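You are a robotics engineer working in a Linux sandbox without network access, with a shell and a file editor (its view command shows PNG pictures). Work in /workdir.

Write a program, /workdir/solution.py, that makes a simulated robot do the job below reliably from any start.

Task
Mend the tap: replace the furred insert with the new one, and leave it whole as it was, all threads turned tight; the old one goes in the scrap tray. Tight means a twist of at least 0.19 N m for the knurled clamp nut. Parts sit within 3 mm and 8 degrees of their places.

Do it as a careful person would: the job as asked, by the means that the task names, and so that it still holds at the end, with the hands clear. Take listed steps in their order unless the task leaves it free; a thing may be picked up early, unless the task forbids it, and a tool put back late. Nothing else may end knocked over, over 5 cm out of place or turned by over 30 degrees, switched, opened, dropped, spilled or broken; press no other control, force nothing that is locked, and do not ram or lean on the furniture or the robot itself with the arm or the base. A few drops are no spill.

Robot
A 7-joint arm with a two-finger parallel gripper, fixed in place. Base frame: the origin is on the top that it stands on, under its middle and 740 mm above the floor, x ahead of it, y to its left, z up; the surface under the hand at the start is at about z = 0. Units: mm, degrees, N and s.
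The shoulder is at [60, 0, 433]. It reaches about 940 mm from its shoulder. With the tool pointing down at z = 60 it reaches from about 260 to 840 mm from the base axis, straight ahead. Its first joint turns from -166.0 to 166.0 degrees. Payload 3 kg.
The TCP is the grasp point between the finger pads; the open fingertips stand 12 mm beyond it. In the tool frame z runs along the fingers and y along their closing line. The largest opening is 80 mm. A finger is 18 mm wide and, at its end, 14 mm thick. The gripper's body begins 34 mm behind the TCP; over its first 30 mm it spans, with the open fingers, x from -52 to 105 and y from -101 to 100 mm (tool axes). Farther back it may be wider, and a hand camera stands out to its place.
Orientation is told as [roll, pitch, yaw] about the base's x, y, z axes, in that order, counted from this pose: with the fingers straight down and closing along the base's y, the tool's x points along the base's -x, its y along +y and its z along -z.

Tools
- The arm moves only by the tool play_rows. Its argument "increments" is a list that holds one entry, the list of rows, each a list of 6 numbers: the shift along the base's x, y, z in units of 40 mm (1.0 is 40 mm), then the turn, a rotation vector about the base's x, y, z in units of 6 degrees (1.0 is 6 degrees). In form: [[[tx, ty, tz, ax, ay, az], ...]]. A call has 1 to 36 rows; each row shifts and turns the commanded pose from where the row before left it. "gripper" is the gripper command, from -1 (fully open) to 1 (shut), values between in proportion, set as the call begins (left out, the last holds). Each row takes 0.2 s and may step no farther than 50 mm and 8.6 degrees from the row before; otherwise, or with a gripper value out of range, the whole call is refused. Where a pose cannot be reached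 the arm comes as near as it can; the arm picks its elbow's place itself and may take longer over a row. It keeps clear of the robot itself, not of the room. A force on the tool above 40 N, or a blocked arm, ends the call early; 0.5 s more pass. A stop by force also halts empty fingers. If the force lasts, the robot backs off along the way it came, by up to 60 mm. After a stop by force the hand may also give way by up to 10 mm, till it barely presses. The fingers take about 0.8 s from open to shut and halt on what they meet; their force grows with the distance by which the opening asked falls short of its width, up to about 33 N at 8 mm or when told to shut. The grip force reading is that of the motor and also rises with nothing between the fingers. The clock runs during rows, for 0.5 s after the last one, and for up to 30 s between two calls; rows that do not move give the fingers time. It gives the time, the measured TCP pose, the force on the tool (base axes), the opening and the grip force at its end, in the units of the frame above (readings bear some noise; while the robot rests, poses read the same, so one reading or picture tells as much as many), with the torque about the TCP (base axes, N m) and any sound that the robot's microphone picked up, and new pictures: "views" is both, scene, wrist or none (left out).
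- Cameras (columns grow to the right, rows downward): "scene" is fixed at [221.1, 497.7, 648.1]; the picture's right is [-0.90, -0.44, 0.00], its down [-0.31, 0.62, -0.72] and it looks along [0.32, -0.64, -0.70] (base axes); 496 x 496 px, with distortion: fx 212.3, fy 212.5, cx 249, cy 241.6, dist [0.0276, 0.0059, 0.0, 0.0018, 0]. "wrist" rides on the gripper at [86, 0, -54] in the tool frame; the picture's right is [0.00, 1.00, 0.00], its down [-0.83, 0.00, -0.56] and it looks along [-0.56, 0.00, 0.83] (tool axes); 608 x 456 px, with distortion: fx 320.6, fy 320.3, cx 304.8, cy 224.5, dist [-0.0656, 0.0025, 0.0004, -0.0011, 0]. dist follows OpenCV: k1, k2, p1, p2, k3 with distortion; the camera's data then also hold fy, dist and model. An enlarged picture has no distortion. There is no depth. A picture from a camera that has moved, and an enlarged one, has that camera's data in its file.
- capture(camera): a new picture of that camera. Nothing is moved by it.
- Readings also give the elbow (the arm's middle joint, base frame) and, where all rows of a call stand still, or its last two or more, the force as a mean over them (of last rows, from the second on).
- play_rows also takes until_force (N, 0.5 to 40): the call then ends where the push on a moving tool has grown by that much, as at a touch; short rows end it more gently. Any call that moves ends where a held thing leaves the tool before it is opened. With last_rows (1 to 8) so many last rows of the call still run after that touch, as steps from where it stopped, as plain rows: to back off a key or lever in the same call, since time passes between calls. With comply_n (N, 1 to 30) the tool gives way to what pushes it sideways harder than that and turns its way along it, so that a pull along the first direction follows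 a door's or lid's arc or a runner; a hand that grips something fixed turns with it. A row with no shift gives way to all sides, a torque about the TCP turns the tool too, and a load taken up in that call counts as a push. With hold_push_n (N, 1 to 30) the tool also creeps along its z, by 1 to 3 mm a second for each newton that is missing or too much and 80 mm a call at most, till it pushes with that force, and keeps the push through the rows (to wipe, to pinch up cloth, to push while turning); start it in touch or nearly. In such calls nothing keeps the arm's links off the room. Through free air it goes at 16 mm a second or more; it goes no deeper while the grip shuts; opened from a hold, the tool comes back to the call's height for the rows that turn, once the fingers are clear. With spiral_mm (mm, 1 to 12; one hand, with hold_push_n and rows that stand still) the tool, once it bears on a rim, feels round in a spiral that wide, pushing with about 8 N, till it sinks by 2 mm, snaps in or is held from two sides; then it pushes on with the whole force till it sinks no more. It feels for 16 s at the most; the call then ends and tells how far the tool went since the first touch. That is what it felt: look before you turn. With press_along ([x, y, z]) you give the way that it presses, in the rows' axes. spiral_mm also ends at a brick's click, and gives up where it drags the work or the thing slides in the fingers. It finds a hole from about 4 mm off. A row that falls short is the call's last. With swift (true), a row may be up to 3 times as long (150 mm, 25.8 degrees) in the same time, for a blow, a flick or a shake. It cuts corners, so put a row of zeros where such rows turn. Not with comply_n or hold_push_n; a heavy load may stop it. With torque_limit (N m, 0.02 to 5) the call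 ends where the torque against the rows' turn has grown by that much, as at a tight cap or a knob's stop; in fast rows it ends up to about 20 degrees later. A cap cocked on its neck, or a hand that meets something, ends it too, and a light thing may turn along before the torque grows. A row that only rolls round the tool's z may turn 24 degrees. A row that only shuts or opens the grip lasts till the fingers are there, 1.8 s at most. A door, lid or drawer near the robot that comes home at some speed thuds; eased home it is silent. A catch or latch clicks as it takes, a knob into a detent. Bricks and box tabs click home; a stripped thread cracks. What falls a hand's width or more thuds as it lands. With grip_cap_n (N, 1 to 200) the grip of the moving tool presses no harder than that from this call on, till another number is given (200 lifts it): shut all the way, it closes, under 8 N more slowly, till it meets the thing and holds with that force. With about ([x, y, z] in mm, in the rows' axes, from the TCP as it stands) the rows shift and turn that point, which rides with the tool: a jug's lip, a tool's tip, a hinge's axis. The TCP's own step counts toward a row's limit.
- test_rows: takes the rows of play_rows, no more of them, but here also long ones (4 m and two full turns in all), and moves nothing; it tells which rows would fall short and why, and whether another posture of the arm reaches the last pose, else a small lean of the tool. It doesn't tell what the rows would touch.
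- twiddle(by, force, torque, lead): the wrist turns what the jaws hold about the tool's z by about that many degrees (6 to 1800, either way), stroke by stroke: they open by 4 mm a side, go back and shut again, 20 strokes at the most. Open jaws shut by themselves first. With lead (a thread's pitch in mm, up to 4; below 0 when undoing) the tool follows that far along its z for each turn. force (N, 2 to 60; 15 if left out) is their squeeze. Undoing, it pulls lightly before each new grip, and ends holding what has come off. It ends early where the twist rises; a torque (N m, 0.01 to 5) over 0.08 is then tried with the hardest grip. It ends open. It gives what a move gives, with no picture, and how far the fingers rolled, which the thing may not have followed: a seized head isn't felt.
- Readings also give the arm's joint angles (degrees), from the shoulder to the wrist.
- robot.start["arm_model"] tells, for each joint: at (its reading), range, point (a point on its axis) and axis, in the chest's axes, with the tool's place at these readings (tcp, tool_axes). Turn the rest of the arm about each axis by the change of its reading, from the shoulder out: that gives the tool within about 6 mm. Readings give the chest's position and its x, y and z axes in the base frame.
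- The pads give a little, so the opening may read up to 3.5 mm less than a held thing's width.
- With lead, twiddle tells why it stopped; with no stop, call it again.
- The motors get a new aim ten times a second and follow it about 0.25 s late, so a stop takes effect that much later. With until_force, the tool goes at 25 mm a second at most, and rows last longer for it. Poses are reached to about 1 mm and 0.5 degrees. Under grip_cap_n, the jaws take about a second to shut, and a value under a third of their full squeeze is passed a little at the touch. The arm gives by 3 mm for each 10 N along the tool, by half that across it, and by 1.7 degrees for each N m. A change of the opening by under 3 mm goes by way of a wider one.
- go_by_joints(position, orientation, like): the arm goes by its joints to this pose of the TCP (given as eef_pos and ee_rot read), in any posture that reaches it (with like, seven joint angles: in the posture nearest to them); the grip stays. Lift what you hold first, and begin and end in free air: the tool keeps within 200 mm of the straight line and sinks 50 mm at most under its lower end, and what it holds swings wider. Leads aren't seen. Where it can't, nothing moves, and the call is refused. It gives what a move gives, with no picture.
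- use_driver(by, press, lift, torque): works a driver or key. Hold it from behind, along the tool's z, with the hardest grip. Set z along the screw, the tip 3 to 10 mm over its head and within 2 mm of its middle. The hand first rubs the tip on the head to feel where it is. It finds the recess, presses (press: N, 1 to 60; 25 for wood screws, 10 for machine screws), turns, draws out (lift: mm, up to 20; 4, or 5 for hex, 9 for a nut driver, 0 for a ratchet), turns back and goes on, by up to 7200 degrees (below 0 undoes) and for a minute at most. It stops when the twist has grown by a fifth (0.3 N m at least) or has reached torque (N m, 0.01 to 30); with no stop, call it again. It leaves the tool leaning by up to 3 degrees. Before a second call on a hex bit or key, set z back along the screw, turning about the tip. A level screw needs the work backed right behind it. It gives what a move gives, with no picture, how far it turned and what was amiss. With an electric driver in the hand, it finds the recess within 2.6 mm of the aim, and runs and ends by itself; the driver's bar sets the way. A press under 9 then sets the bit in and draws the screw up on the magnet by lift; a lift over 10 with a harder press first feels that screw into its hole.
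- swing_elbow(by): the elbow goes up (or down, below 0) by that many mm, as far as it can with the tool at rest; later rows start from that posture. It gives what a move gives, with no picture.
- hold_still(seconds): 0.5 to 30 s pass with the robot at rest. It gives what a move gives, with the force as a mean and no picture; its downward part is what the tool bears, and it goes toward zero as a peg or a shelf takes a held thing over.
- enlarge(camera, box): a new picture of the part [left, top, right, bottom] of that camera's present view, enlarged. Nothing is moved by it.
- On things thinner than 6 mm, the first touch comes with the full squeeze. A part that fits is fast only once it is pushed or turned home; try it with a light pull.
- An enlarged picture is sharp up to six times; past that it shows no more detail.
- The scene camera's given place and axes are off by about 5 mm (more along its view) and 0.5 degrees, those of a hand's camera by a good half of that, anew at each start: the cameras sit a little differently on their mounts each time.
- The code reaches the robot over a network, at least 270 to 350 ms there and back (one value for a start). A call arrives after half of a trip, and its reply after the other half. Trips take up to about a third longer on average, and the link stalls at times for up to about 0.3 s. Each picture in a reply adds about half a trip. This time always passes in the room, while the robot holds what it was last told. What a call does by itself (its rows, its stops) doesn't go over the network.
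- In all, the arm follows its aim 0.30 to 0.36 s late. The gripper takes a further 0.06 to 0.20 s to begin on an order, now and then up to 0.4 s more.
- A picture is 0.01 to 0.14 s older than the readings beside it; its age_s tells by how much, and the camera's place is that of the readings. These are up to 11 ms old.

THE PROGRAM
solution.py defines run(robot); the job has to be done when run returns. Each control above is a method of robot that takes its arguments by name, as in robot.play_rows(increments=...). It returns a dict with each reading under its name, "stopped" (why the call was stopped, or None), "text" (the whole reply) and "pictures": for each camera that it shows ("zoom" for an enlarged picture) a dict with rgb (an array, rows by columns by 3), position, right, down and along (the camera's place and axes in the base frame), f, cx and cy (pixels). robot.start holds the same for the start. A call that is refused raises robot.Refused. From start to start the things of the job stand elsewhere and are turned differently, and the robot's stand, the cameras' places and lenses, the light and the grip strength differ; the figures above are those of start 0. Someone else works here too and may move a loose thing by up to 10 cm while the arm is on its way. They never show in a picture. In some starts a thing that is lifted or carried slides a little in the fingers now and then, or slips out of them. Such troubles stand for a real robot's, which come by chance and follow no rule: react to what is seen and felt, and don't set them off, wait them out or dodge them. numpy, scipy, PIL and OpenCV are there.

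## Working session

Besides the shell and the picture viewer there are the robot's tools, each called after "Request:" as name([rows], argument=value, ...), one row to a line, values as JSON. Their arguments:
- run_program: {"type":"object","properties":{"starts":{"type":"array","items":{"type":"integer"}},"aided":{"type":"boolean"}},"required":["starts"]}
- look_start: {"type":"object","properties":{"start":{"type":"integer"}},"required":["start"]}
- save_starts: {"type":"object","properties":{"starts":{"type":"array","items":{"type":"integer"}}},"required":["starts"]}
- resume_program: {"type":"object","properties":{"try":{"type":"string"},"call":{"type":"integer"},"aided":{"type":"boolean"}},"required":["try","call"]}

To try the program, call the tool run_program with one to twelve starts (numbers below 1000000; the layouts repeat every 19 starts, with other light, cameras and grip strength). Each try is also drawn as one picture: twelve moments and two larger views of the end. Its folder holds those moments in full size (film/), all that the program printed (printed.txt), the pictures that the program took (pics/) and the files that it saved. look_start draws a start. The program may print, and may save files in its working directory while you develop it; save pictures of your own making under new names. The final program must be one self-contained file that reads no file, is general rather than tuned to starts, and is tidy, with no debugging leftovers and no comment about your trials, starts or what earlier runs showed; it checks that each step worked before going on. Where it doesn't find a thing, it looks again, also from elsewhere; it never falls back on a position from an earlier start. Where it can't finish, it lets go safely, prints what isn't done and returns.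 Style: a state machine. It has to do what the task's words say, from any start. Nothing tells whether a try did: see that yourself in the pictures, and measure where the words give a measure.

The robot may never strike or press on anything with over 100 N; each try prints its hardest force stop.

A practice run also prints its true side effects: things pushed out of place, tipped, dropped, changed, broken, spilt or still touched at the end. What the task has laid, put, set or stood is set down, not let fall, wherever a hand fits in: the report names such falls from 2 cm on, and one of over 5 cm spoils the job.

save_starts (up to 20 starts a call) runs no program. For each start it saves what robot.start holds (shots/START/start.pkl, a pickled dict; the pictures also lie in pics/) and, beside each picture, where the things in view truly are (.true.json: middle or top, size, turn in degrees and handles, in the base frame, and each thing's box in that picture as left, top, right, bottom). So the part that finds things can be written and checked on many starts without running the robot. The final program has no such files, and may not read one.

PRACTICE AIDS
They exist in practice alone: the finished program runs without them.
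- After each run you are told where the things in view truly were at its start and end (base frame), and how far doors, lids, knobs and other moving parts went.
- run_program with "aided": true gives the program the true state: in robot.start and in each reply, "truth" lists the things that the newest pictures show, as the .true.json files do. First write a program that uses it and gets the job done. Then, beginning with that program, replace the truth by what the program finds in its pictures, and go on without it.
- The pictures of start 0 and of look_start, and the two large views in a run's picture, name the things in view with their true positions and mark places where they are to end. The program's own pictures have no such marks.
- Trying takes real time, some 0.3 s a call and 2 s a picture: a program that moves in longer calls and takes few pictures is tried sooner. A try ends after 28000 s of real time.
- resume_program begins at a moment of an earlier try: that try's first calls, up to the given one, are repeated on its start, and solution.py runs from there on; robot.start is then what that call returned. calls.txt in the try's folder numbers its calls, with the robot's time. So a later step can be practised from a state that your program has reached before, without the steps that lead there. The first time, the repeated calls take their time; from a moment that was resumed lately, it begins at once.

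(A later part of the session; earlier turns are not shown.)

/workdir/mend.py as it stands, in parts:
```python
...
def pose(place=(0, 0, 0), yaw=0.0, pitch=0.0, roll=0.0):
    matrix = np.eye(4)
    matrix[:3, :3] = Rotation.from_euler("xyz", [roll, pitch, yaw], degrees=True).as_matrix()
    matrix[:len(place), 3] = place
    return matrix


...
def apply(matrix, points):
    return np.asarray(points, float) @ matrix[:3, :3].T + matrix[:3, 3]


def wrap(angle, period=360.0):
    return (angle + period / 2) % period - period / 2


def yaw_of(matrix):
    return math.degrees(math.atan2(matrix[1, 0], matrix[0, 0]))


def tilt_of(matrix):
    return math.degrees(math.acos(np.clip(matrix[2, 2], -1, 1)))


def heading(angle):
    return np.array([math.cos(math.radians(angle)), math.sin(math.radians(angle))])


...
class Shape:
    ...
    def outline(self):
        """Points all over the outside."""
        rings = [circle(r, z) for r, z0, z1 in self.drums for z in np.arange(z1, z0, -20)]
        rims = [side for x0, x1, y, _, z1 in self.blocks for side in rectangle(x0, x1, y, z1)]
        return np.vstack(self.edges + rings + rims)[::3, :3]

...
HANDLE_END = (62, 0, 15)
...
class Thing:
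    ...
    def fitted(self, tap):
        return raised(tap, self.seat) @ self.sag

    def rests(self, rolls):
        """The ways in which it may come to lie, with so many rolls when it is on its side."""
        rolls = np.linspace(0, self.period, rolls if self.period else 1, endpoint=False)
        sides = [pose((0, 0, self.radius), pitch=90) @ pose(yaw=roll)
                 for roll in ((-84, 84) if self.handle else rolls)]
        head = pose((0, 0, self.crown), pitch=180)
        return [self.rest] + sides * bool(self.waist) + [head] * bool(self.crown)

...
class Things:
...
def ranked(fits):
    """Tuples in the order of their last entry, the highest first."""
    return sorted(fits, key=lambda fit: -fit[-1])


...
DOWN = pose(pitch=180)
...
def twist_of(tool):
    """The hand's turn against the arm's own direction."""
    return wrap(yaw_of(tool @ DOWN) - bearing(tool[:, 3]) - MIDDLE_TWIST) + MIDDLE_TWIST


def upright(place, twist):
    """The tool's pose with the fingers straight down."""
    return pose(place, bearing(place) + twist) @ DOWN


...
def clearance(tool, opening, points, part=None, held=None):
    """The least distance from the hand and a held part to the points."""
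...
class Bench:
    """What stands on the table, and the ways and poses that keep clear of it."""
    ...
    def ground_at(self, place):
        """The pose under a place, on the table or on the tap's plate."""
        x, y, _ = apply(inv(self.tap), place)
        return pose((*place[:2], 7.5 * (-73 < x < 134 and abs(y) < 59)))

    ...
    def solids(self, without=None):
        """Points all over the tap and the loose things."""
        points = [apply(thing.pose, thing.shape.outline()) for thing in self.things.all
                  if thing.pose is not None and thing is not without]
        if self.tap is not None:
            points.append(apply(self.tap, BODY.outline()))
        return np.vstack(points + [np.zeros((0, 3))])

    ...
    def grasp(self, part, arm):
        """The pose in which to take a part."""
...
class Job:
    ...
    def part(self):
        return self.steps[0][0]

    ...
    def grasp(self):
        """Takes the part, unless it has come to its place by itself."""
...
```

View /workdir/pics/m.png

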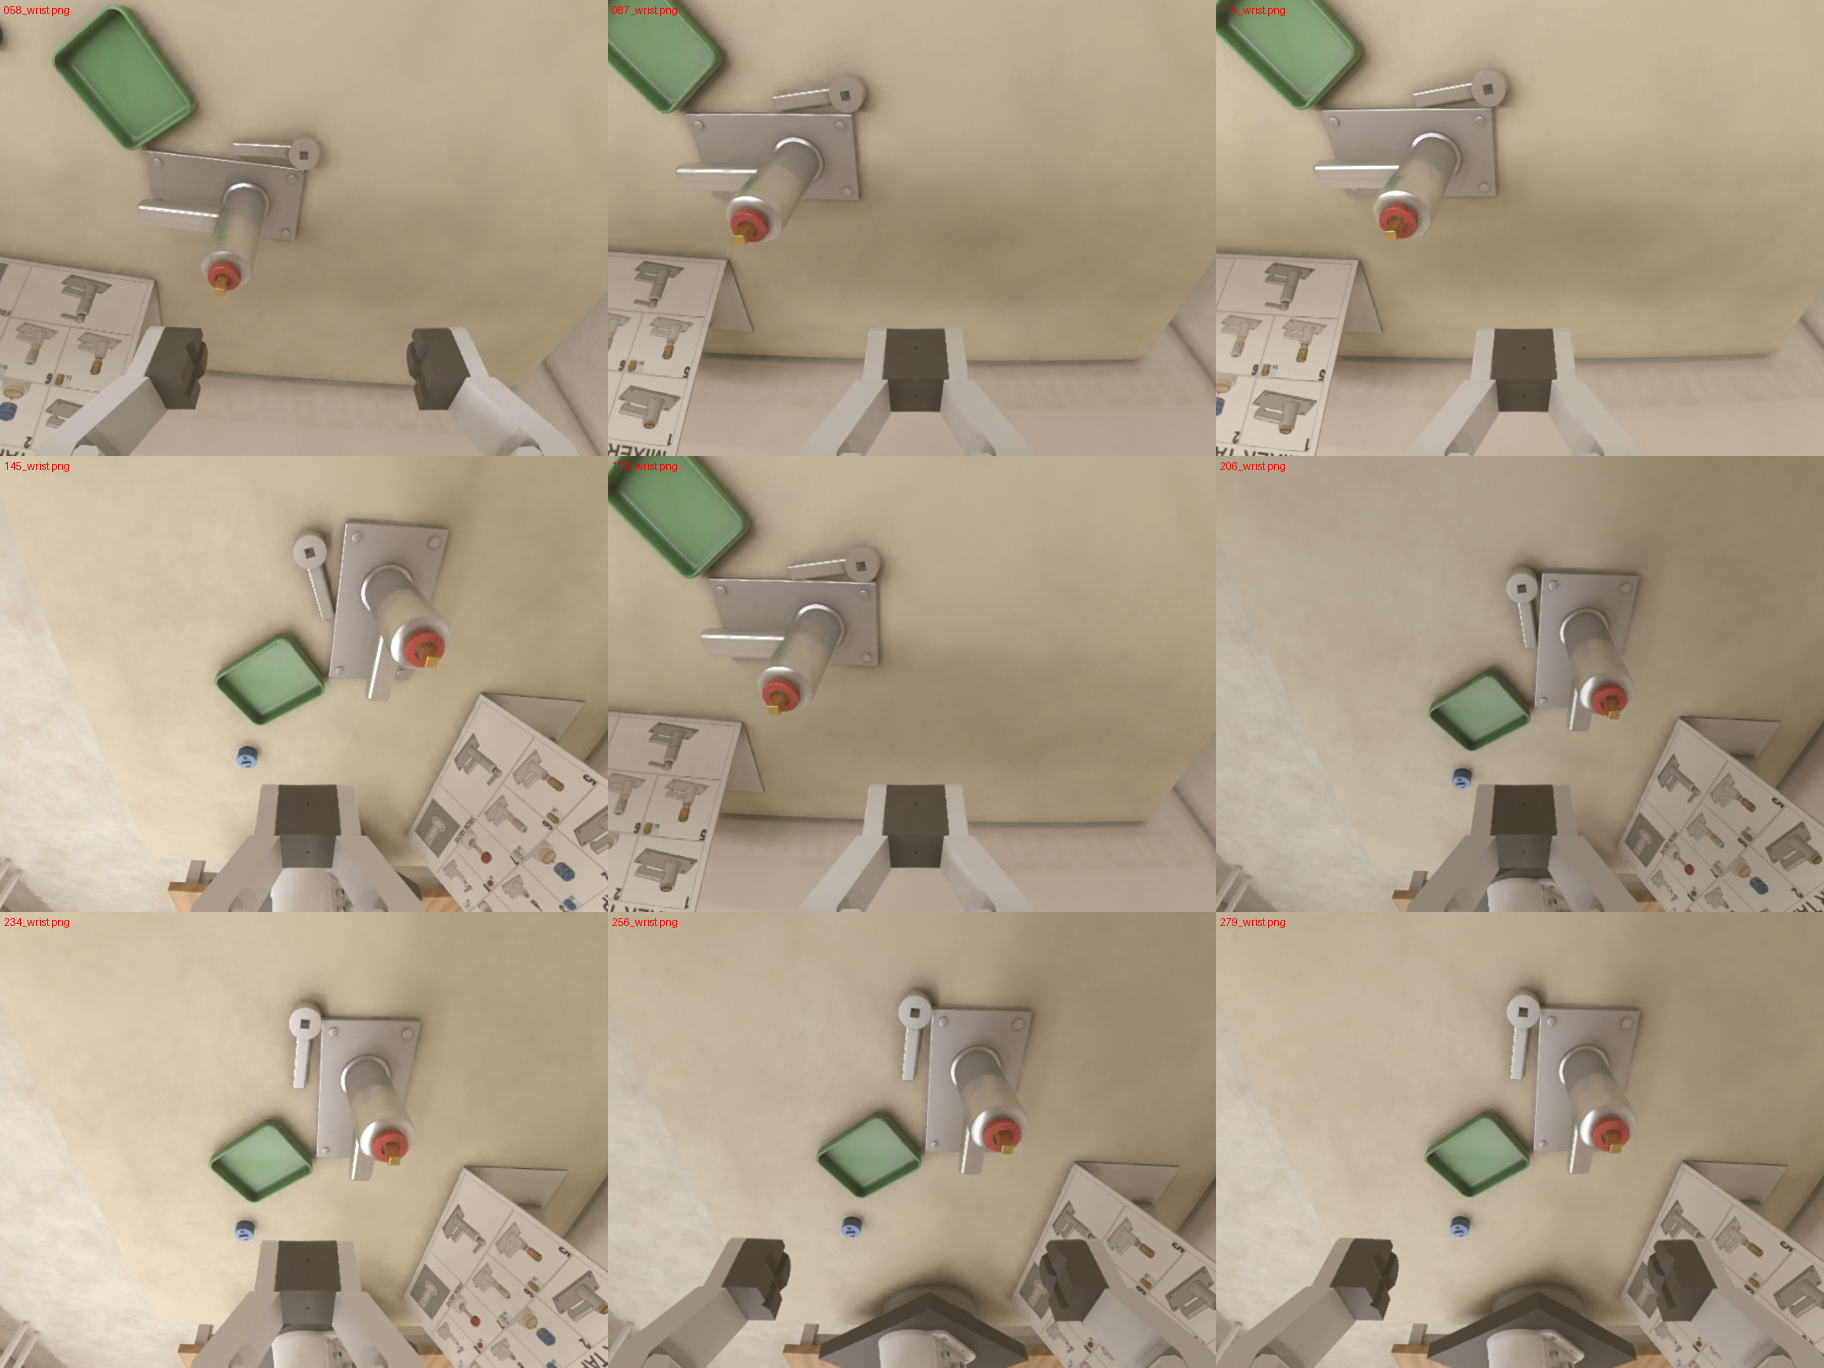

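```bash
cd /workdir; cat src/c_vision.py; cat ld.py sub.py
```

```text
# ---------------------------------------------------------------- vision

# The side views of a finger's tip and of its root: out from the pad, and along the tool.
FINGER_PROFILES = [[(-1, 13), (16, 13), (16, -8), (-1, -8)],
                   [(3, -4), (16, -2), (30, -22), (30, -45), (13, -45), (10, -24)]]
MOUNT_PLAY = np.array([2.8, 2.8, 4.5, 0.3, 0.3, 0.3])   # how far the camera may sit off
SLIP_DOUBT = (0.01, 0.01, 0.003, 0, 0, 0.002)   # agreement that a slip must win, per mm or degree


class Camera:
    """The hand camera: where it rides on the tool, the error in that, and its colour cast."""

    def __init__(self, picture, tool):
        self.mount = inv(tool) @ self.stated(picture)
        self.lens = picture
        self.table_colour = np.zeros(3)
        self.doubt(np.zeros(6))

    def doubt(self, error):
        """Takes an error as a first guess, of which nothing is known for sure."""
        self.error = error
        self.knowledge = np.diag(MOUNT_PLAY ** -2)

    @staticmethod
    def stated(picture):
        matrix = pose(picture["position"])
        matrix[:3, :3] = np.transpose([picture["right"], picture["down"], picture["along"]])
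        return matrix


def to_pixels(picture, points):
    """Projects points that are given in the camera's own axes."""
    depth = np.maximum(points[..., 2], 1e-3)
    x, y = (np.clip(points[..., i] / depth, -2, 2) for i in (0, 1))
    k1, k2, p1, p2, k3 = picture.get("dist", np.zeros(5))
    r = x * x + y * y
    gain = 1 + r * (k1 + r * (k2 + r * k3))
    x, y = (x * gain + 2 * p1 * x * y + p2 * (r + 2 * x * x),
            y * gain + 2 * p2 * x * y + p1 * (r + 2 * y * y))
    return np.stack([picture["cx"] + picture["f"] * x,
                     picture["cy"] + picture.get("fy", picture["f"]) * y], -1)


def sample(image, pixels, border=cv2.BORDER_CONSTANT):
    pixels = np.asarray(pixels, np.float32)
    return cv2.remap(image, pixels[..., 0], pixels[..., 1], cv2.INTER_LINEAR, borderMode=border)


def slopes(image):
    return [cv2.Scharr(image, cv2.CV_32F, dx, 1 - dx, scale=1 / 32) for dx in (1, 0)]


class View:
    """One picture of the hand camera, with the fingers masked out."""

    def __init__(self, camera, picture, opening):
        self.camera, self.picture = camera, picture
        self.stated = camera.stated(picture)
        self.tool = self.stated @ inv(camera.mount)
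        self.rgb = cv2.GaussianBlur(np.asarray(picture["rgb"], np.float32) / 255, (0, 0), 1.0)
        self.lab = cv2.cvtColor(self.rgb, cv2.COLOR_RGB2Lab)
        self.slopes = slopes(self.lab)
        self.usable = np.zeros(self.rgb.shape[:2], np.uint8)
        self.usable[3:-3, 3:-3] = 1
        for side in (-1, 1):
            for profile in FINGER_PROFILES:
                corners = [(x, side * (opening / 2 + y), z) for y, z in profile for x in (-11, 11)]
                outline = self.project(apply(self.tool, corners)).round().astype(np.int32)
                cv2.fillConvexPoly(self.usable, cv2.convexHull(outline), 0)

    @property
    def frame(self):
        return self.stated @ nudge(self.camera.error)

    @property
    def eye(self):
        return self.frame[:3, 3]

    def project(self, points):
        return to_pixels(self.picture, apply(inv(self.frame), points))

    def shows(self, pixels):
        return sample(self.usable, pixels) > 0

    def ignore(self, shape, placed):
        """Masks out the edges of a thing whose pose is known."""
        points = apply(placed, shape.seen_from(apply(inv(placed), self.eye))[:, :3])
        radii = 3 * self.picture["f"] / norm(points - self.eye, axis=1)
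        for (x, y), radius in zip(self.project(points), radii):
            cv2.circle(self.usable, (round(x), round(y)), math.ceil(radius), 0, -1)

    def colours(self, points):
        """The logarithms of red, green and blue at a grid of points, and which of them show."""
        pixels = self.project(points)
        return np.log(sample(self.rgb, pixels) + 0.016), self.shows(pixels)

    def edge_field(self, points):
        """Edges on a level grid of points: strength and doubled direction as a complex number."""
        pixels = self.project(points)
        gx, gy = slopes(sample(self.lab, pixels, cv2.BORDER_REPLICATE))
        field = (gx * gx - gy * gy + 2j * gx * gy).sum(-1)
        size = np.sqrt(np.abs(field))
        shown = ndimage.binary_erosion(self.shows(pixels))
        return field / (size + 1e-6) / (size + 2.0) * shown

    def match(self, shape, placed, reach):
        """Pairs a shape's edge points with the picture's edges within reach (mm) of them.

        Gives the points, their pixels, the edge's normal there, a weight, and the pixels to a mm.
        """
        edges = shape.seen_from(apply(inv(placed), self.eye))
        points = apply(placed, edges[:, :3])
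        pixels = self.project(points)
        keep = self.shows(pixels[None])[0] if len(edges) else np.zeros(0, bool)
        if keep.sum() < 3:
            return None
        edges, points, pixels = edges[keep], points[keep], pixels[keep]
        along = self.project(apply(placed, edges[:, :3] + 0.1 * edges[:, 3:])) - pixels
        along /= norm(along, axis=1, keepdims=True) + 1e-9
        across = along[:, ::-1] * [1, -1]
        scale = self.picture["f"] / norm(points - self.eye, axis=1)
        width = max(reach * np.median(scale), 2.0)
        steps = np.arange(-math.ceil(width) - 1, math.ceil(width) + 1.5)
        probes = pixels[:, None] + steps[:, None] * across[:, None]
        gx, gy = (sample(g, probes) for g in self.slopes)
        rise, drift = (norm(gx * d[:, None, :1] + gy * d[:, None, 1:], axis=2)
                       for d in (across, along))
        strength = np.maximum(rise - 2 * drift - 0.15, 0) * self.shows(probes)
        strength = strength / (strength + 1.0)
        before, middle, after = rise[:, :-2], rise[:, 1:-1], rise[:, 2:]
        merit = strength[:, 1:-1] * (middle >= before) * (middle > after)
        index = np.arange(len(edges)), (merit * np.exp(-(steps[1:-1] / width) ** 2)).argmax(1)
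        bend = np.minimum(before + after - 2 * middle, -1e-6)[index]
        offset = steps[1:-1][index[1]] + np.clip((before - after)[index] / (2 * bend), -1, 1)
        return edges[:, :3], pixels + offset[:, None] * across, across, merit[index], scale


def search(shape, views, guess, half, cell, turns=(0,), count=1):
    """Tries a shape at every place of a square round a guess; gives the best poses."""
    eye = np.mean([view.eye for view in views], 0)
    edges = shape.seen_from(apply(inv(guess), eye if half < 200 else guess[:3, 3] + [0, 0, 2e3]))
    edges = edges[np.abs(edges[:, 3:] @ guess[2, :3]) < 0.8]
    edges = edges[::max(1, len(edges) // 160)]
    arms, tangents = edges[:, :3] @ guess[:3, :3].T, edges[:, 3:] @ guess[:3, :3].T
    size = 2 * int(half / cell) + 1
    rim = int(norm(arms[:, :2], axis=1).max() / cell) + 2
    axis = (np.arange(size + 2 * rim) - size // 2 - rim) * cell
    gx, gy = np.meshgrid(axis, axis)
    levels = np.round(arms[:, 2] / cell).astype(int)
    fields = {}
    for level in set(levels):
        grid = np.dstack([gx, gy, 0 * gx + arms[levels == level, 2].mean()]) + guess[:3, 3]
        field = sum(view.edge_field(grid) for view in views)
        fields[level] = [cv2.GaussianBlur(part.astype(np.float32), (0, 0), 0.7)
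                         for part in (field.real, field.imag)]
    best, best_turn = np.full((size, size), -np.inf), np.zeros((size, size))
    for turn in turns:
        spin = np.exp(1j * math.radians(turn))
        spots = (arms[:, 0] + 1j * arms[:, 1]) * spin / cell + rim * (1 + 1j)
        facings = -((tangents[:, 0] + 1j * tangents[:, 1]) * spin) ** 2
        score = np.zeros((size, size), np.float32)
        for spot, facing, level in zip(spots, facings, levels):
            i, j = round(spot.imag), round(spot.real)
            for part, share in zip(fields[level], (facing.real, facing.imag)):
                score += np.float32(share) * part[i:i + size, j:j + size]
        best_turn[score > best] = turn
        best = np.maximum(best, score)
    peaks = np.argwhere(best == ndimage.maximum_filter(best, 7))
    found = []
    for i, j in sorted(peaks, key=lambda peak: -best[tuple(peak)])[:count]:
        placed = pose(yaw=best_turn[i, j]) @ guess
        placed[:3, 3] = guess[:3, 3] + [axis[j + rim], axis[i + rim], 0]
        found.append(placed)
    return found


def refine(shape, views, guess, freedom, reaches=(3, 2, 1.2, 0.8), calibrate=False):
    """Draws a pose onto the edges in the views; gives it and how well they agree (0 to 1).

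    freedom holds how far the pose may be off: three shifts and three turns in the base's axes.
    With calibrate, the camera's error is corrected as well.
    """
    camera = views[0].camera
    free = np.flatnonzero(np.r_[freedom, [calibrate] * 6])
    prior = np.zeros((12, 12))
    prior[:6, :6] = np.diag(np.maximum(freedom, 1e-3) ** -2.0)
    prior[6:, 6:] = camera.knowledge
    start = np.r_[np.zeros(6), camera.error]
    state, normal, agreement = start.copy(), prior, 0.0
    for reach in reaches:
        pairs = [(view, view.match(shape, jogged(guess, state[:6]), reach)) for view in views]
        pairs = [(view, *match) for view, match in pairs if match]
        if not pairs:
            break
        merit, scale = (np.concatenate([pair[i] for pair in pairs]) for i in (4, 5))

        def misses(x):
            placed, eye = jogged(guess, x[:6]), nudge(x[6:])
            return np.concatenate([
                ((to_pixels(view.picture, apply(inv(view.stated @ eye) @ placed, points))
                  - pixels) * across).sum(1) for view, points, pixels, across, _, _ in pairs])

        miss = misses(state)
        jacobian = np.transpose([(misses(state + 0.01 * np.eye(12)[i]) - miss) / 0.01
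                                 for i in free])
        noise = np.hypot(0.6, 0.25 * scale)
        step = np.zeros(len(free))
        for _ in range(6):
            left = miss + jacobian @ step
            spread = np.maximum(0.3 * reach * scale, 0.7)
            weight = merit / (1 + (left / spread) ** 2) ** 2 / noise ** 2 / 4
            normal = prior[np.ix_(free, free)] + jacobian.T @ (weight[:, None] * jacobian)
            pull = jacobian.T @ (weight * miss) + (prior @ (state - start))[free]
            step = -np.linalg.solve(normal, pull)
        state[free] += step
        camera.error = state[6:].copy()
        agreed = (merit > 0.15) & (np.abs(left) < np.hypot(1.0, 0.5 * scale))
        agreement = agreed.sum() / max(len(agreed), 40)
    if calibrate and agreement:
        camera.knowledge = inv(inv(normal)[-6:, -6:])
    return jogged(guess, state[:6]), agreement


def ranked(fits):
    """Tuples in the order of their last entry, the highest first."""
    return sorted(fits, key=lambda fit: -fit[-1])


def colours_on(views, placed, radius, z):
    """The colours that the views show on a circle about a pose."""
    spots = apply(placed, circle(radius, z)[None, :, :3])
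    return np.vstack([colours[shown] for colours, shown in (v.colours(spots) for v in views)])


def has_tint(thing, views, placed):
    if thing.tint is None:
        return True
    seen = colours_on(views, placed, 0.7 * thing.radius, 0.75 * thing.height)
    return len(seen) > 0 and np.median((seen - views[0].camera.table_colour) @ thing.tint) > 1


def turns_of(thing, guess, step):
    """The turns about the upright that make a thing at a pose look different."""
    return np.arange(0, 360 if 10 < tilt_of(guess) < 135 else thing.period or 1, step)


def candidates(thing, views, guesses, half, allowed=lambda placed: True):
    """The poses that a thing may have in a wide square round the guesses, the likeliest first."""
    big = thing.extent > 40
    fits = []
    for guess in guesses:
        turns = turns_of(thing, guess, 5 if big else 15)
        places = search(thing.shape, views, guess, half, 4 if big else 2.5, turns, 100)
        places = (place for place in places if allowed(place) and has_tint(thing, views, place))
        fits += [refine(thing.shape, views, place, [5, 5, 0, 0, 0, 6], (5, 3, 2))
                 for place in islice(places, 6)]
    return [placed for placed, _ in ranked(
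        (placed, agreement - apart(placed, guesses[0]) / 2500) for placed, agreement in fits)]


def identify(part, views, guesses, allowed, likeness):
    """A part's pose, however it has fallen, if close views show it near one of the guesses."""
    fits = []
    for guess in guesses:
        turns = turns_of(part, guess, 6)
        for place in search(part.shape, views, guess, 15 + part.height / 2, 1.5, turns, 2):
            if allowed(place) and has_tint(part, views, place):
                placed, agreement = refine(part.shape, views, place, [2, 2, 3, 0, 0, 4])
                lift = placed[2, 3] - guess[2, 3]
                fits.append((raised(placed, -lift * (abs(lift) < 3.5)), agreement))
    for placed, _ in ranked(fits)[:3]:
        tipped, agreement = refine(part.shape, views, placed, [3, 3, 5, 8, 8, 4], (5, 4, 3, 2, 1.2))
        fits.append((tipped, agreement - 0.06))
    fits = ranked((placed, agreement - tilt_of(placed) / 4000) for placed, agreement in fits)
    return fits[0][0] if fits and fits[0][1] > likeness else None


def turns_near(thing):
    """The turns to try about a thing's expected one."""
    span = min(thing.period / 2, 90 if thing.shape is INSERT else 45)
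    return np.arange(-span, span + 1, 3)


def steadied(thing, placed, guess):
    """The cartridge's thin stem tells its turn only roughly, so a small change is not believed."""
    change = wrap(yaw_of(placed) - yaw_of(guess))
    return placed @ pose(yaw=-change) if thing.period == 90 and abs(change) < 6 else placed


def locate(thing, view, guess, half):
    """A standing thing's pose, if the view shows it within half (mm) of a guess."""
    freedom = [2, 2, 0, 0, 0, 5 * bool(thing.period)]
    places = search(thing.shape, [view], guess, half, max(1, half / 15), turns_near(thing), 2)
    fits = [refine(thing.shape, [view], place, freedom) for place in places + [guess]]
    placed, agreement = max(fits, key=lambda fit: fit[1] - 0.01 * apart(fit[0], guess))
    if agreement < thing.likeness or not has_tint(thing, [view], placed):
        return None
    return steadied(thing, placed, guess)


def locate_held(part, view, guess):
    """A part's pose between the fingers, where it may have turned, sunk or tipped."""
    freedom = np.array([2, 2, 1.5, 0, 0, 5.0 * bool(part.period)])
    sectors = np.array_split(turns_near(part), 9 if part.period == 90 else 1)
    places = (search(part.shape, [view], raised(guess, -sink), 4, 0.5, turns)[0]
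              for sink, turns in product((0, 4, 8), sectors))
    placed, agreement = max(
        (refine(part.shape, [view], place, freedom) for place in places),
        key=lambda fit: fit[1] - np.abs(steps_through([guess, fit[0]])[0]) @ SLIP_DOUBT)
    tipped, better = refine(part.shape, [view], placed, freedom + [1, 1, 0, 4, 4, 0])
    if part.shape is LEVER or (tilt_of(inv(placed) @ tipped) > 3 and better > agreement + 0.05):
        placed, agreement = tipped, better
    return steadied(part, placed, guess) if agreement >= part.likeness - 0.15 else None


def find_taps(views, centre, half):
    """The poses that the whole tap may have, each with its agreement, the likeliest first."""
    places = search(WHOLE, views, pose(centre[:2]), half, 5, np.arange(0, 360, 4), 10)
    fits = (refine(WHOLE, views, place, [8, 8, 3, 0, 0, 5], (8, 5, 3)) for place in places)
    return ranked(fits)[:3]


def fit_tap(views, guess):
    """The whole tap's pose and agreement; corrects the camera's error on it."""
    views[0].camera.doubt(views[0].camera.error)
    return refine(WHOLE, views, guess, [20, 20, 0, 0, 0, 10], (8, 6, 4, 3, 3, 2, 1.2), True)


def reconcile(views, centre):
    """Finds the tap in each view alone, and the pose and camera error that fit them all."""
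    views[0].camera.doubt(np.zeros(6))
    sights = ranked((view, *find_taps([view], centre, 90)[0]) for view in views)
    corners = [(-73, -59, 0), (134, 59, 0), (0, 0, 180)]

    def misses(x):
        gaps = [apply(view.stated @ nudge(x[3:]) @ inv(view.stated) @ seen, corners)
                - apply(pose(x[:2], x[2]), corners) for view, seen, _ in sights]
        return np.r_[np.ravel(gaps), x[3:] / MOUNT_PLAY]

    best = sights[0][1]
    x = least_squares(misses, np.r_[best[:2, 3], yaw_of(best), np.zeros(6)], loss="cauchy",
                      f_scale=4).x
    views[0].camera.doubt(x[3:])
    return pose(x[:2], x[2])


def cluttered(views, grid):
    """Which points of a grid on the table show something other than the bare top."""
    colours, shown = (np.array(x) for x in zip(*(view.colours(grid) for view in views)))
    spread = norm(grid - grid.mean((0, 1)), axis=2)
    red, green, blue = np.moveaxis(colours, -1, 0)
    redness, blueness, light = (x - np.median(x[shown & (spread < 300)])
                                for x in (red - green, blue - green, green))
    bare = shown & (np.abs(redness) < 0.07) & (-0.2 < blueness) & (blueness < 0.045)
    other = (bare & (light > -0.5)).sum(0) <= 0.55 * shown.sum(0)
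    groove = shown & (ndimage.grey_closing(light, (1, 11, 11)) - light > 0.09)
    seam = (groove.sum(0) > 0.6 * shown.sum(0)) & (spread > 380)   # where the top meets a wall
    return other | ndimage.binary_dilation(seam, iterations=2)
import json, glob, pickle, numpy as np, cv2
from PIL import Image, ImageDraw
import mend as M
np.set_printoptions(precision=2, suppress=True, linewidth=170)
def pic(f):
    d = json.load(open(f[:-4] + '.json')); d['rgb'] = np.array(Image.open(f).convert('RGB')); return d
def camera(run):
    d = pic(sorted(glob.glob(f'/workdir/runs/{run}/000_*.png'))[0]); r = d['rot']
    return M.Camera(d, M.pose(d['eef'], r[2], r[1], r[0]) @ M.DOWN)
def views(run, files, cam=None):
    cam = cam or camera(run); ps = [pic(f) for f in files]
    cam.error = np.array(ps[0]['err'])
    return [M.View(cam, p, p['w']) for p in ps]
def files(run, pat): return sorted(glob.glob(f'/workdir/runs/{run}/[0-9]*{pat}*.png'))
def draw(view, shape, placed):
    im = Image.fromarray(view.picture['rgb']); d = ImageDraw.Draw(im)
    e = shape.seen_from(M.apply(M.inv(placed), view.eye))
    for x, y in view.project(M.apply(placed, e[:, :3])): d.ellipse([x-1, y-1, x+1, y+1], fill='lime')
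    return im
def sheet(ims, cols=4, W=456, H=342):
    m = Image.new('RGB', (W*cols, H*((len(ims)+cols-1)//cols)))
    for i, im in enumerate(ims): m.paste(im.resize((W, H)), (i % cols*W, i//cols*H))
    m.save('/workdir/pics/m.png')
def sub(f,a,b,n=1):
    s=open(f).read(); assert s.count(a)>=1,(f,a); open(f,'w').write(s.replace(a,b,n))
def cut(f,a,b,new):
    s=open(f).read(); i=s.index(a); j=s.index(b,i) if b else len(s); open(f,'w').write(s[:i]+new+s[j:])
V,A,B,J,G,T,D=['/workdir/src/'+x+'.py' for x in ('c_vision','d_arm','e_bench','f_job','a_geometry','b_things','z_dev')]
```

```bash
cd /workdir; nproc; cat > cov.py <<'EOF'
import sys, importlib, numpy as np, math, time
M = importlib.import_module(sys.argv[1])
from numpy.linalg import norm, inv
class A:
    aim = M.upright((419,-458,300),45)
    def first_in_reach(s, o): return M.ranked(o)[0][0]
rng = np.random.default_rng(0)
taps = [M.pose((419,-458),135), M.pose((570,-78),180), M.pose((355,324),45), M.pose((278,620),-90)]
def mk(tap):
    T = M.Things(); b = M.Bench(T); b.tap = tap
    for p in T.stack+[T.old]: p.pose = p.fitted(tap)
    T.tray.pose = tap@M.pose((310,30,0)); T.new.pose = tap@M.pose((250,-150,0))
    return T,b
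T,b = mk(taps[0])
for x,y,yaw in ((-70,79,5),(-62,80,-8),(-62,82,-10),(-75,84,-12),(-78,78,2)):
    T.lever.pose = taps[0]@M.pose((x,-y,0),-yaw)@M.pose(yaw=180)@T.lever.rests(1)[-1]
    try: g = b.grasp(T.lever, A()); print('441 ok', np.round(g[:3,3]), round(M.twist_of(g)), round(M.tilt_of(g@M.DOWN)), round(M.clearance(g, 63.4, b.solids(T.lever))))
    except M.HemmedIn: print('441 hemmed')
name = sys.argv[2] if len(sys.argv)>2 else 'lever'
for k in range(len(getattr(T,name).rests(1))):
    ok = n = 0; t=time.time(); bad=[]
    while n < 120:
        tap = taps[n%4]; T,b = mk(tap); part = getattr(T,name)
        for i,p in enumerate(T.stack+[T.old]):
            if p is part: break
            p.pose = tap@M.pose((-100+70*i,330,0))
        r = rng.uniform(45,140); a = rng.uniform(0,360)
        place = M.apply(tap,(*r*M.heading(a),0))
        part.pose = b.ground_at(place)@M.pose(yaw=rng.uniform(0,360))@part.rests(1)[k]
        pts = M.apply(inv(tap)@part.pose, part.shape.outline())
        if norm(pts[:,:2],axis=1).min() < 30: continue
        inside = (pts[:,0]>-73)&(pts[:,0]<134)&(abs(pts[:,1])<59)&(pts[:,2]<5)
        if inside.any(): continue
        n += 1
        try: b.grasp(part, A()); ok += 1
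        except M.HemmedIn: bad.append((round(r),round(M.wrap(a))))
    print(name, 'rest', k, 'tilt', round(M.tilt_of(part.pose)), ok, '/', n, '%.1fs'%(time.time()-t), sorted(bad)[::max(1,len(bad)//10)])
EOF
python3 cov.py mend
```

```text
2
441 hemmed
441 hemmed
441 hemmed
441 hemmed
441 hemmed
lever rest 0 tilt 7 40 / 120 2.2s [(51, -82), (54, -152), (59, 72), (64, -10), (83, -32), (90, 93), (98, 4), (109, -86), (116, -53), (125, 153)]
lever rest 1 tilt 90 33 / 120 0.5s [(45, -132), (54, 87), (59, 31), (68, -99), (79, -155), (87, -124), (97, 63), (103, 30), (112, -115), (124, 143), (127, 169)]
lever rest 2 tilt 90 22 / 120 0.5s [(45, -86), (56, 173), (62, 173), (75, 19), (78, 15), (87, 146), (98, -84), (102, -5), (115, -23), (123, 89), (131, 3)]
lever rest 3 tilt 180 26 / 120 0.5s [(49, -172), (53, -6), (56, 151), (61, 117), (68, 43), (82, -7), (87, 3), (100, 156), (112, -165), (123, 64), (134, -57)]
```

```bash
cd /workdir; for v in 1 2 3; do cp mend.py var$v.py; cat >> var$v.py <<EOF

V=$v
def lever_grips(part, spot, skews=(0,), leans=(0,), lowest=14):
    x, y, z = apply(part.pose, spot)
    for turn, skew, lean in product((0, 180), skews, leans):
        tool = pose((x, y, max(z + 5, lowest + abs(lean) / 10)), yaw_of(part.pose) + turn + skew, lean) @ DOWN
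        yield -0.3 * abs(lean) - 0.3 * abs(skew), tool
_grips = Bench.grips
def grips(self, part):
    if not part.handle: return _grips(self, part)
    L = (0, -14, 14, -27, 27)
    if part.stands: g = _grips(self, part)
    else:
        head = tilt_of(part.pose) > 135
        g = [(lever_grips(part, HANDLE_END), 8), (lever_grips(part, (0, 0, part.waist), (0, -15, 15, -30, 30) if head else (0,), L if V > 1 else (0,), 23), 2)]
    if V > 2: g.append((lever_grips(part, (78, 0, 15), (0,), L, 21), 2))
    return g
Bench.grips = grips
EOF
echo V$v; python3 cov.py var$v | cut -c1-200; done
```

```text
V1
441 hemmed
441 hemmed
441 hemmed
441 hemmed
441 hemmed
lever rest 0 tilt 7 40 / 120 2.6s [(51, -82), (54, -152), (59, 72), (64, -10), (83, -32), (90, 93), (98, 4), (109, -86), (116, -53), (125, 153)]
lever rest 1 tilt 90 33 / 120 0.6s [(45, -132), (54, 87), (59, 31), (68, -99), (79, -155), (87, -124), (97, 63), (103, 30), (112, -115), (124, 143), (127, 169)]
lever rest 2 tilt 90 22 / 120 0.6s [(45, -86), (56, 173), (62, 173), (75, 19), (78, 15), (87, 146), (98, -84), (102, -5), (115, -23), (123, 89), (131, 3)]
lever rest 3 tilt 180 27 / 120 1.0s [(49, -172), (53, -6), (56, 151), (61, 117), (68, 43), (82, -7), (87, 3), (100, 156), (112, -165), (123, 64), (134, -57)]
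V2
441 hemmed
441 hemmed
441 hemmed
441 ok [ 531. -452.   26.] -19 27 2
441 ok [ 529. -458.   26.] -18 27 4
lever rest 0 tilt 7 40 / 120 2.6s [(51, -82), (54, -152), (59, 72), (64, -10), (83, -32), (90, 93), (98, 4), (109, -86), (116, -53), (125, 153)]
lever rest 1 tilt 90 36 / 120 1.1s [(45, -132), (54, 87), (59, 31), (68, -99), (79, -155), (87, -124), (98, -82), (104, -23), (116, 59), (125, 1), (131, 5)]
lever rest 2 tilt 90 34 / 120 1.0s [(45, -86), (56, 12), (62, -41), (74, -31), (77, -120), (84, 34), (96, 26), (99, 108), (110, -4), (119, 3), (131, 3)]
lever rest 3 tilt 180 48 / 120 3.4s [(49, -172), (53, -98), (54, 111), (57, 19), (66, -62), (73, -50), (82, 43), (87, 3), (98, 76), (112, -4), (135, -25)]
V3
441 hemmed
441 hemmed
441 hemmed
441 ok [ 531. -452.   26.] -19 27 2
441 ok [ 529. -458.   26.] -18 27 4
lever rest 0 tilt 7 66 / 120 3.2s [(51, -57), (54, 2), (59, 5), (64, -21), (78, 155), (83, 106), (90, 93), (94, 70), (99, 34), (109, 131), (125, 153)]
lever rest 1 tilt 90 60 / 120 1.3s [(45, -132), (54, 87), (59, 31), (68, -99), (79, -155), (88, -76), (100, -74), (105, 28), (117, 27), (125, 150)]
lever rest 2 tilt 90 62 / 120 1.4s [(45, -86), (56, 12), (61, -56), (74, -31), (76, -146), (78, 15), (84, 34), (97, 10), (100, -67), (107, 121), (118, -41), (127, 4)]
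lever rest 3 tilt 180 77 / 120 3.3s [(50, 149), (53, -78), (54, 111), (57, 19), (63, -5), (68, 178), (77, -21), (82, 147), (96, 119), (108, -65), (124, 124)]
```

```bash
cd /workdir; for v in 4 5 6; do cp mend.py var$v.py; cat >> var$v.py <<EOF

V=$v
def lever_grips(part, spot, skews=(0,), leans=(0,), lowest=14):
    x, y, z = apply(part.pose, spot)
    for turn, skew, lean in product((0, 180), skews, leans):
        tool = pose((x, y, max(z + 5, lowest + abs(lean) / 12)), yaw_of(part.pose) + turn + skew) @ DOWN @ pose(pitch=lean)
        yield -0.3 * abs(lean) - 0.3 * abs(skew), tool
_grips = Bench.grips
def grips(self, part):
    if not part.handle: return _grips(self, part)
    L = (0, -14, 14, -27, 27) + (40,) * (V > 4)
    if part.stands: g = _grips(self, part)
    else:
        head = tilt_of(part.pose) > 135
        g = [(lever_grips(part, HANDLE_END), 8), (lever_grips(part, (0, 0, part.waist), (0,), L, 23), 2)]
        if head: g.append((lever_grips(part, (0, 0, part.waist), range(-75, 91, 15), L, 28.5), 2))
    g.append((lever_grips(part, (78, 0, 15), (0,), L, 21), 2))
    if V > 5: g.append((lever_grips(part, (78, 0, 15), (-25, 25), L, 21), 2))
    return g
Bench.grips = grips
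EOF
echo V$v; python3 cov.py var$v | cut -c1-200; done
```

```text
V4
441 hemmed
441 hemmed
441 hemmed
441 ok [ 531. -452.   31.] 41 27 6
441 ok [ 529. -458.   31.] -18 27 7
lever rest 0 tilt 7 66 / 120 2.5s [(51, -57), (54, 2), (59, 5), (64, -21), (78, 155), (83, 106), (90, 93), (94, 70), (99, 34), (109, 131), (125, 153)]
lever rest 1 tilt 90 60 / 120 1.3s [(45, -132), (54, 87), (59, 31), (68, -99), (79, -155), (88, -76), (100, -74), (105, 28), (117, 27), (125, 150)]
lever rest 2 tilt 90 62 / 120 1.3s [(45, -86), (56, 12), (61, -56), (74, -31), (76, -146), (78, 15), (84, 34), (97, 10), (100, -67), (107, 121), (118, -41), (127, 4)]
lever rest 3 tilt 180 84 / 120 5.6s [(50, 149), (52, -8), (53, 116), (54, 131), (57, 19), (61, -23), (68, 178), (77, -21), (82, 147), (95, 5), (100, 156), (124, 124)]
V5
441 ok [ 524. -452.   32.] 54 40 14
441 ok [ 519. -445.   32.] 52 40 11
441 ok [ 521. -444.   32.] 54 40 12
441 ok [ 531. -452.   32.] 56 40 20
441 ok [ 529. -458.   31.] -18 27 7
lever rest 0 tilt 7 69 / 120 2.5s [(51, -57), (55, -134), (62, -13), (64, -10), (79, 150), (84, -32), (91, -40), (95, -57), (107, -31), (117, -139), (133, 150)]
lever rest 1 tilt 90 65 / 120 1.3s [(45, -132), (54, -11), (57, -55), (63, 33), (71, -22), (81, 88), (95, 167), (103, 30), (111, -4), (119, 71), (127, 165)]
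lever rest 2 tilt 90 62 / 120 1.4s [(45, -86), (56, 12), (61, -56), (74, -31), (76, -146), (78, 15), (84, 34), (97, 10), (100, -67), (107, 121), (118, -41), (127, 4)]
lever rest 3 tilt 180 87 / 120 6.4s [(50, 149), (52, -8), (53, 116), (54, 131), (57, 19), (61, -23), (68, 178), (77, -21), (82, 147), (95, 5), (100, 156)]
V6
441 ok [ 524. -452.   32.] 54 40 14
441 ok [ 519. -445.   32.] 52 40 11
441 ok [ 521. -444.   32.] 54 40 12
441 ok [ 531. -452.   32.] 56 40 20
441 ok [ 529. -458.   31.] -18 27 7
lever rest 0 tilt 7 80 / 120 2.9s [(51, -57), (57, -99), (62, -13), (64, -21), (78, 155), (83, 106), (91, -67), (94, 167), (107, -31), (125, 153)]
lever rest 1 tilt 90 82 / 120 1.8s [(45, -132), (49, -161), (54, 87), (58, 41), (65, 47), (73, -12), (81, 88), (99, 35), (104, -23), (111, -4), (119, 71), (125, 150), (131, 5)]
lever rest 2 tilt 90 73 / 120 1.8s [(45, -86), (54, 177), (61, -173), (71, -163), (76, -150), (77, 5), (83, -28), (97, 80), (101, 127), (110, -4), (118, -41), (127, 4)]
lever rest 3 tilt 180 94 / 120 6.6s [(50, 149), (52, -135), (53, -6), (54, 131), (57, 18), (58, -54), (63, -5), (68, 178), (77, -21), (82, -7), (87, 0), (95, 5), (124, 124)]
```

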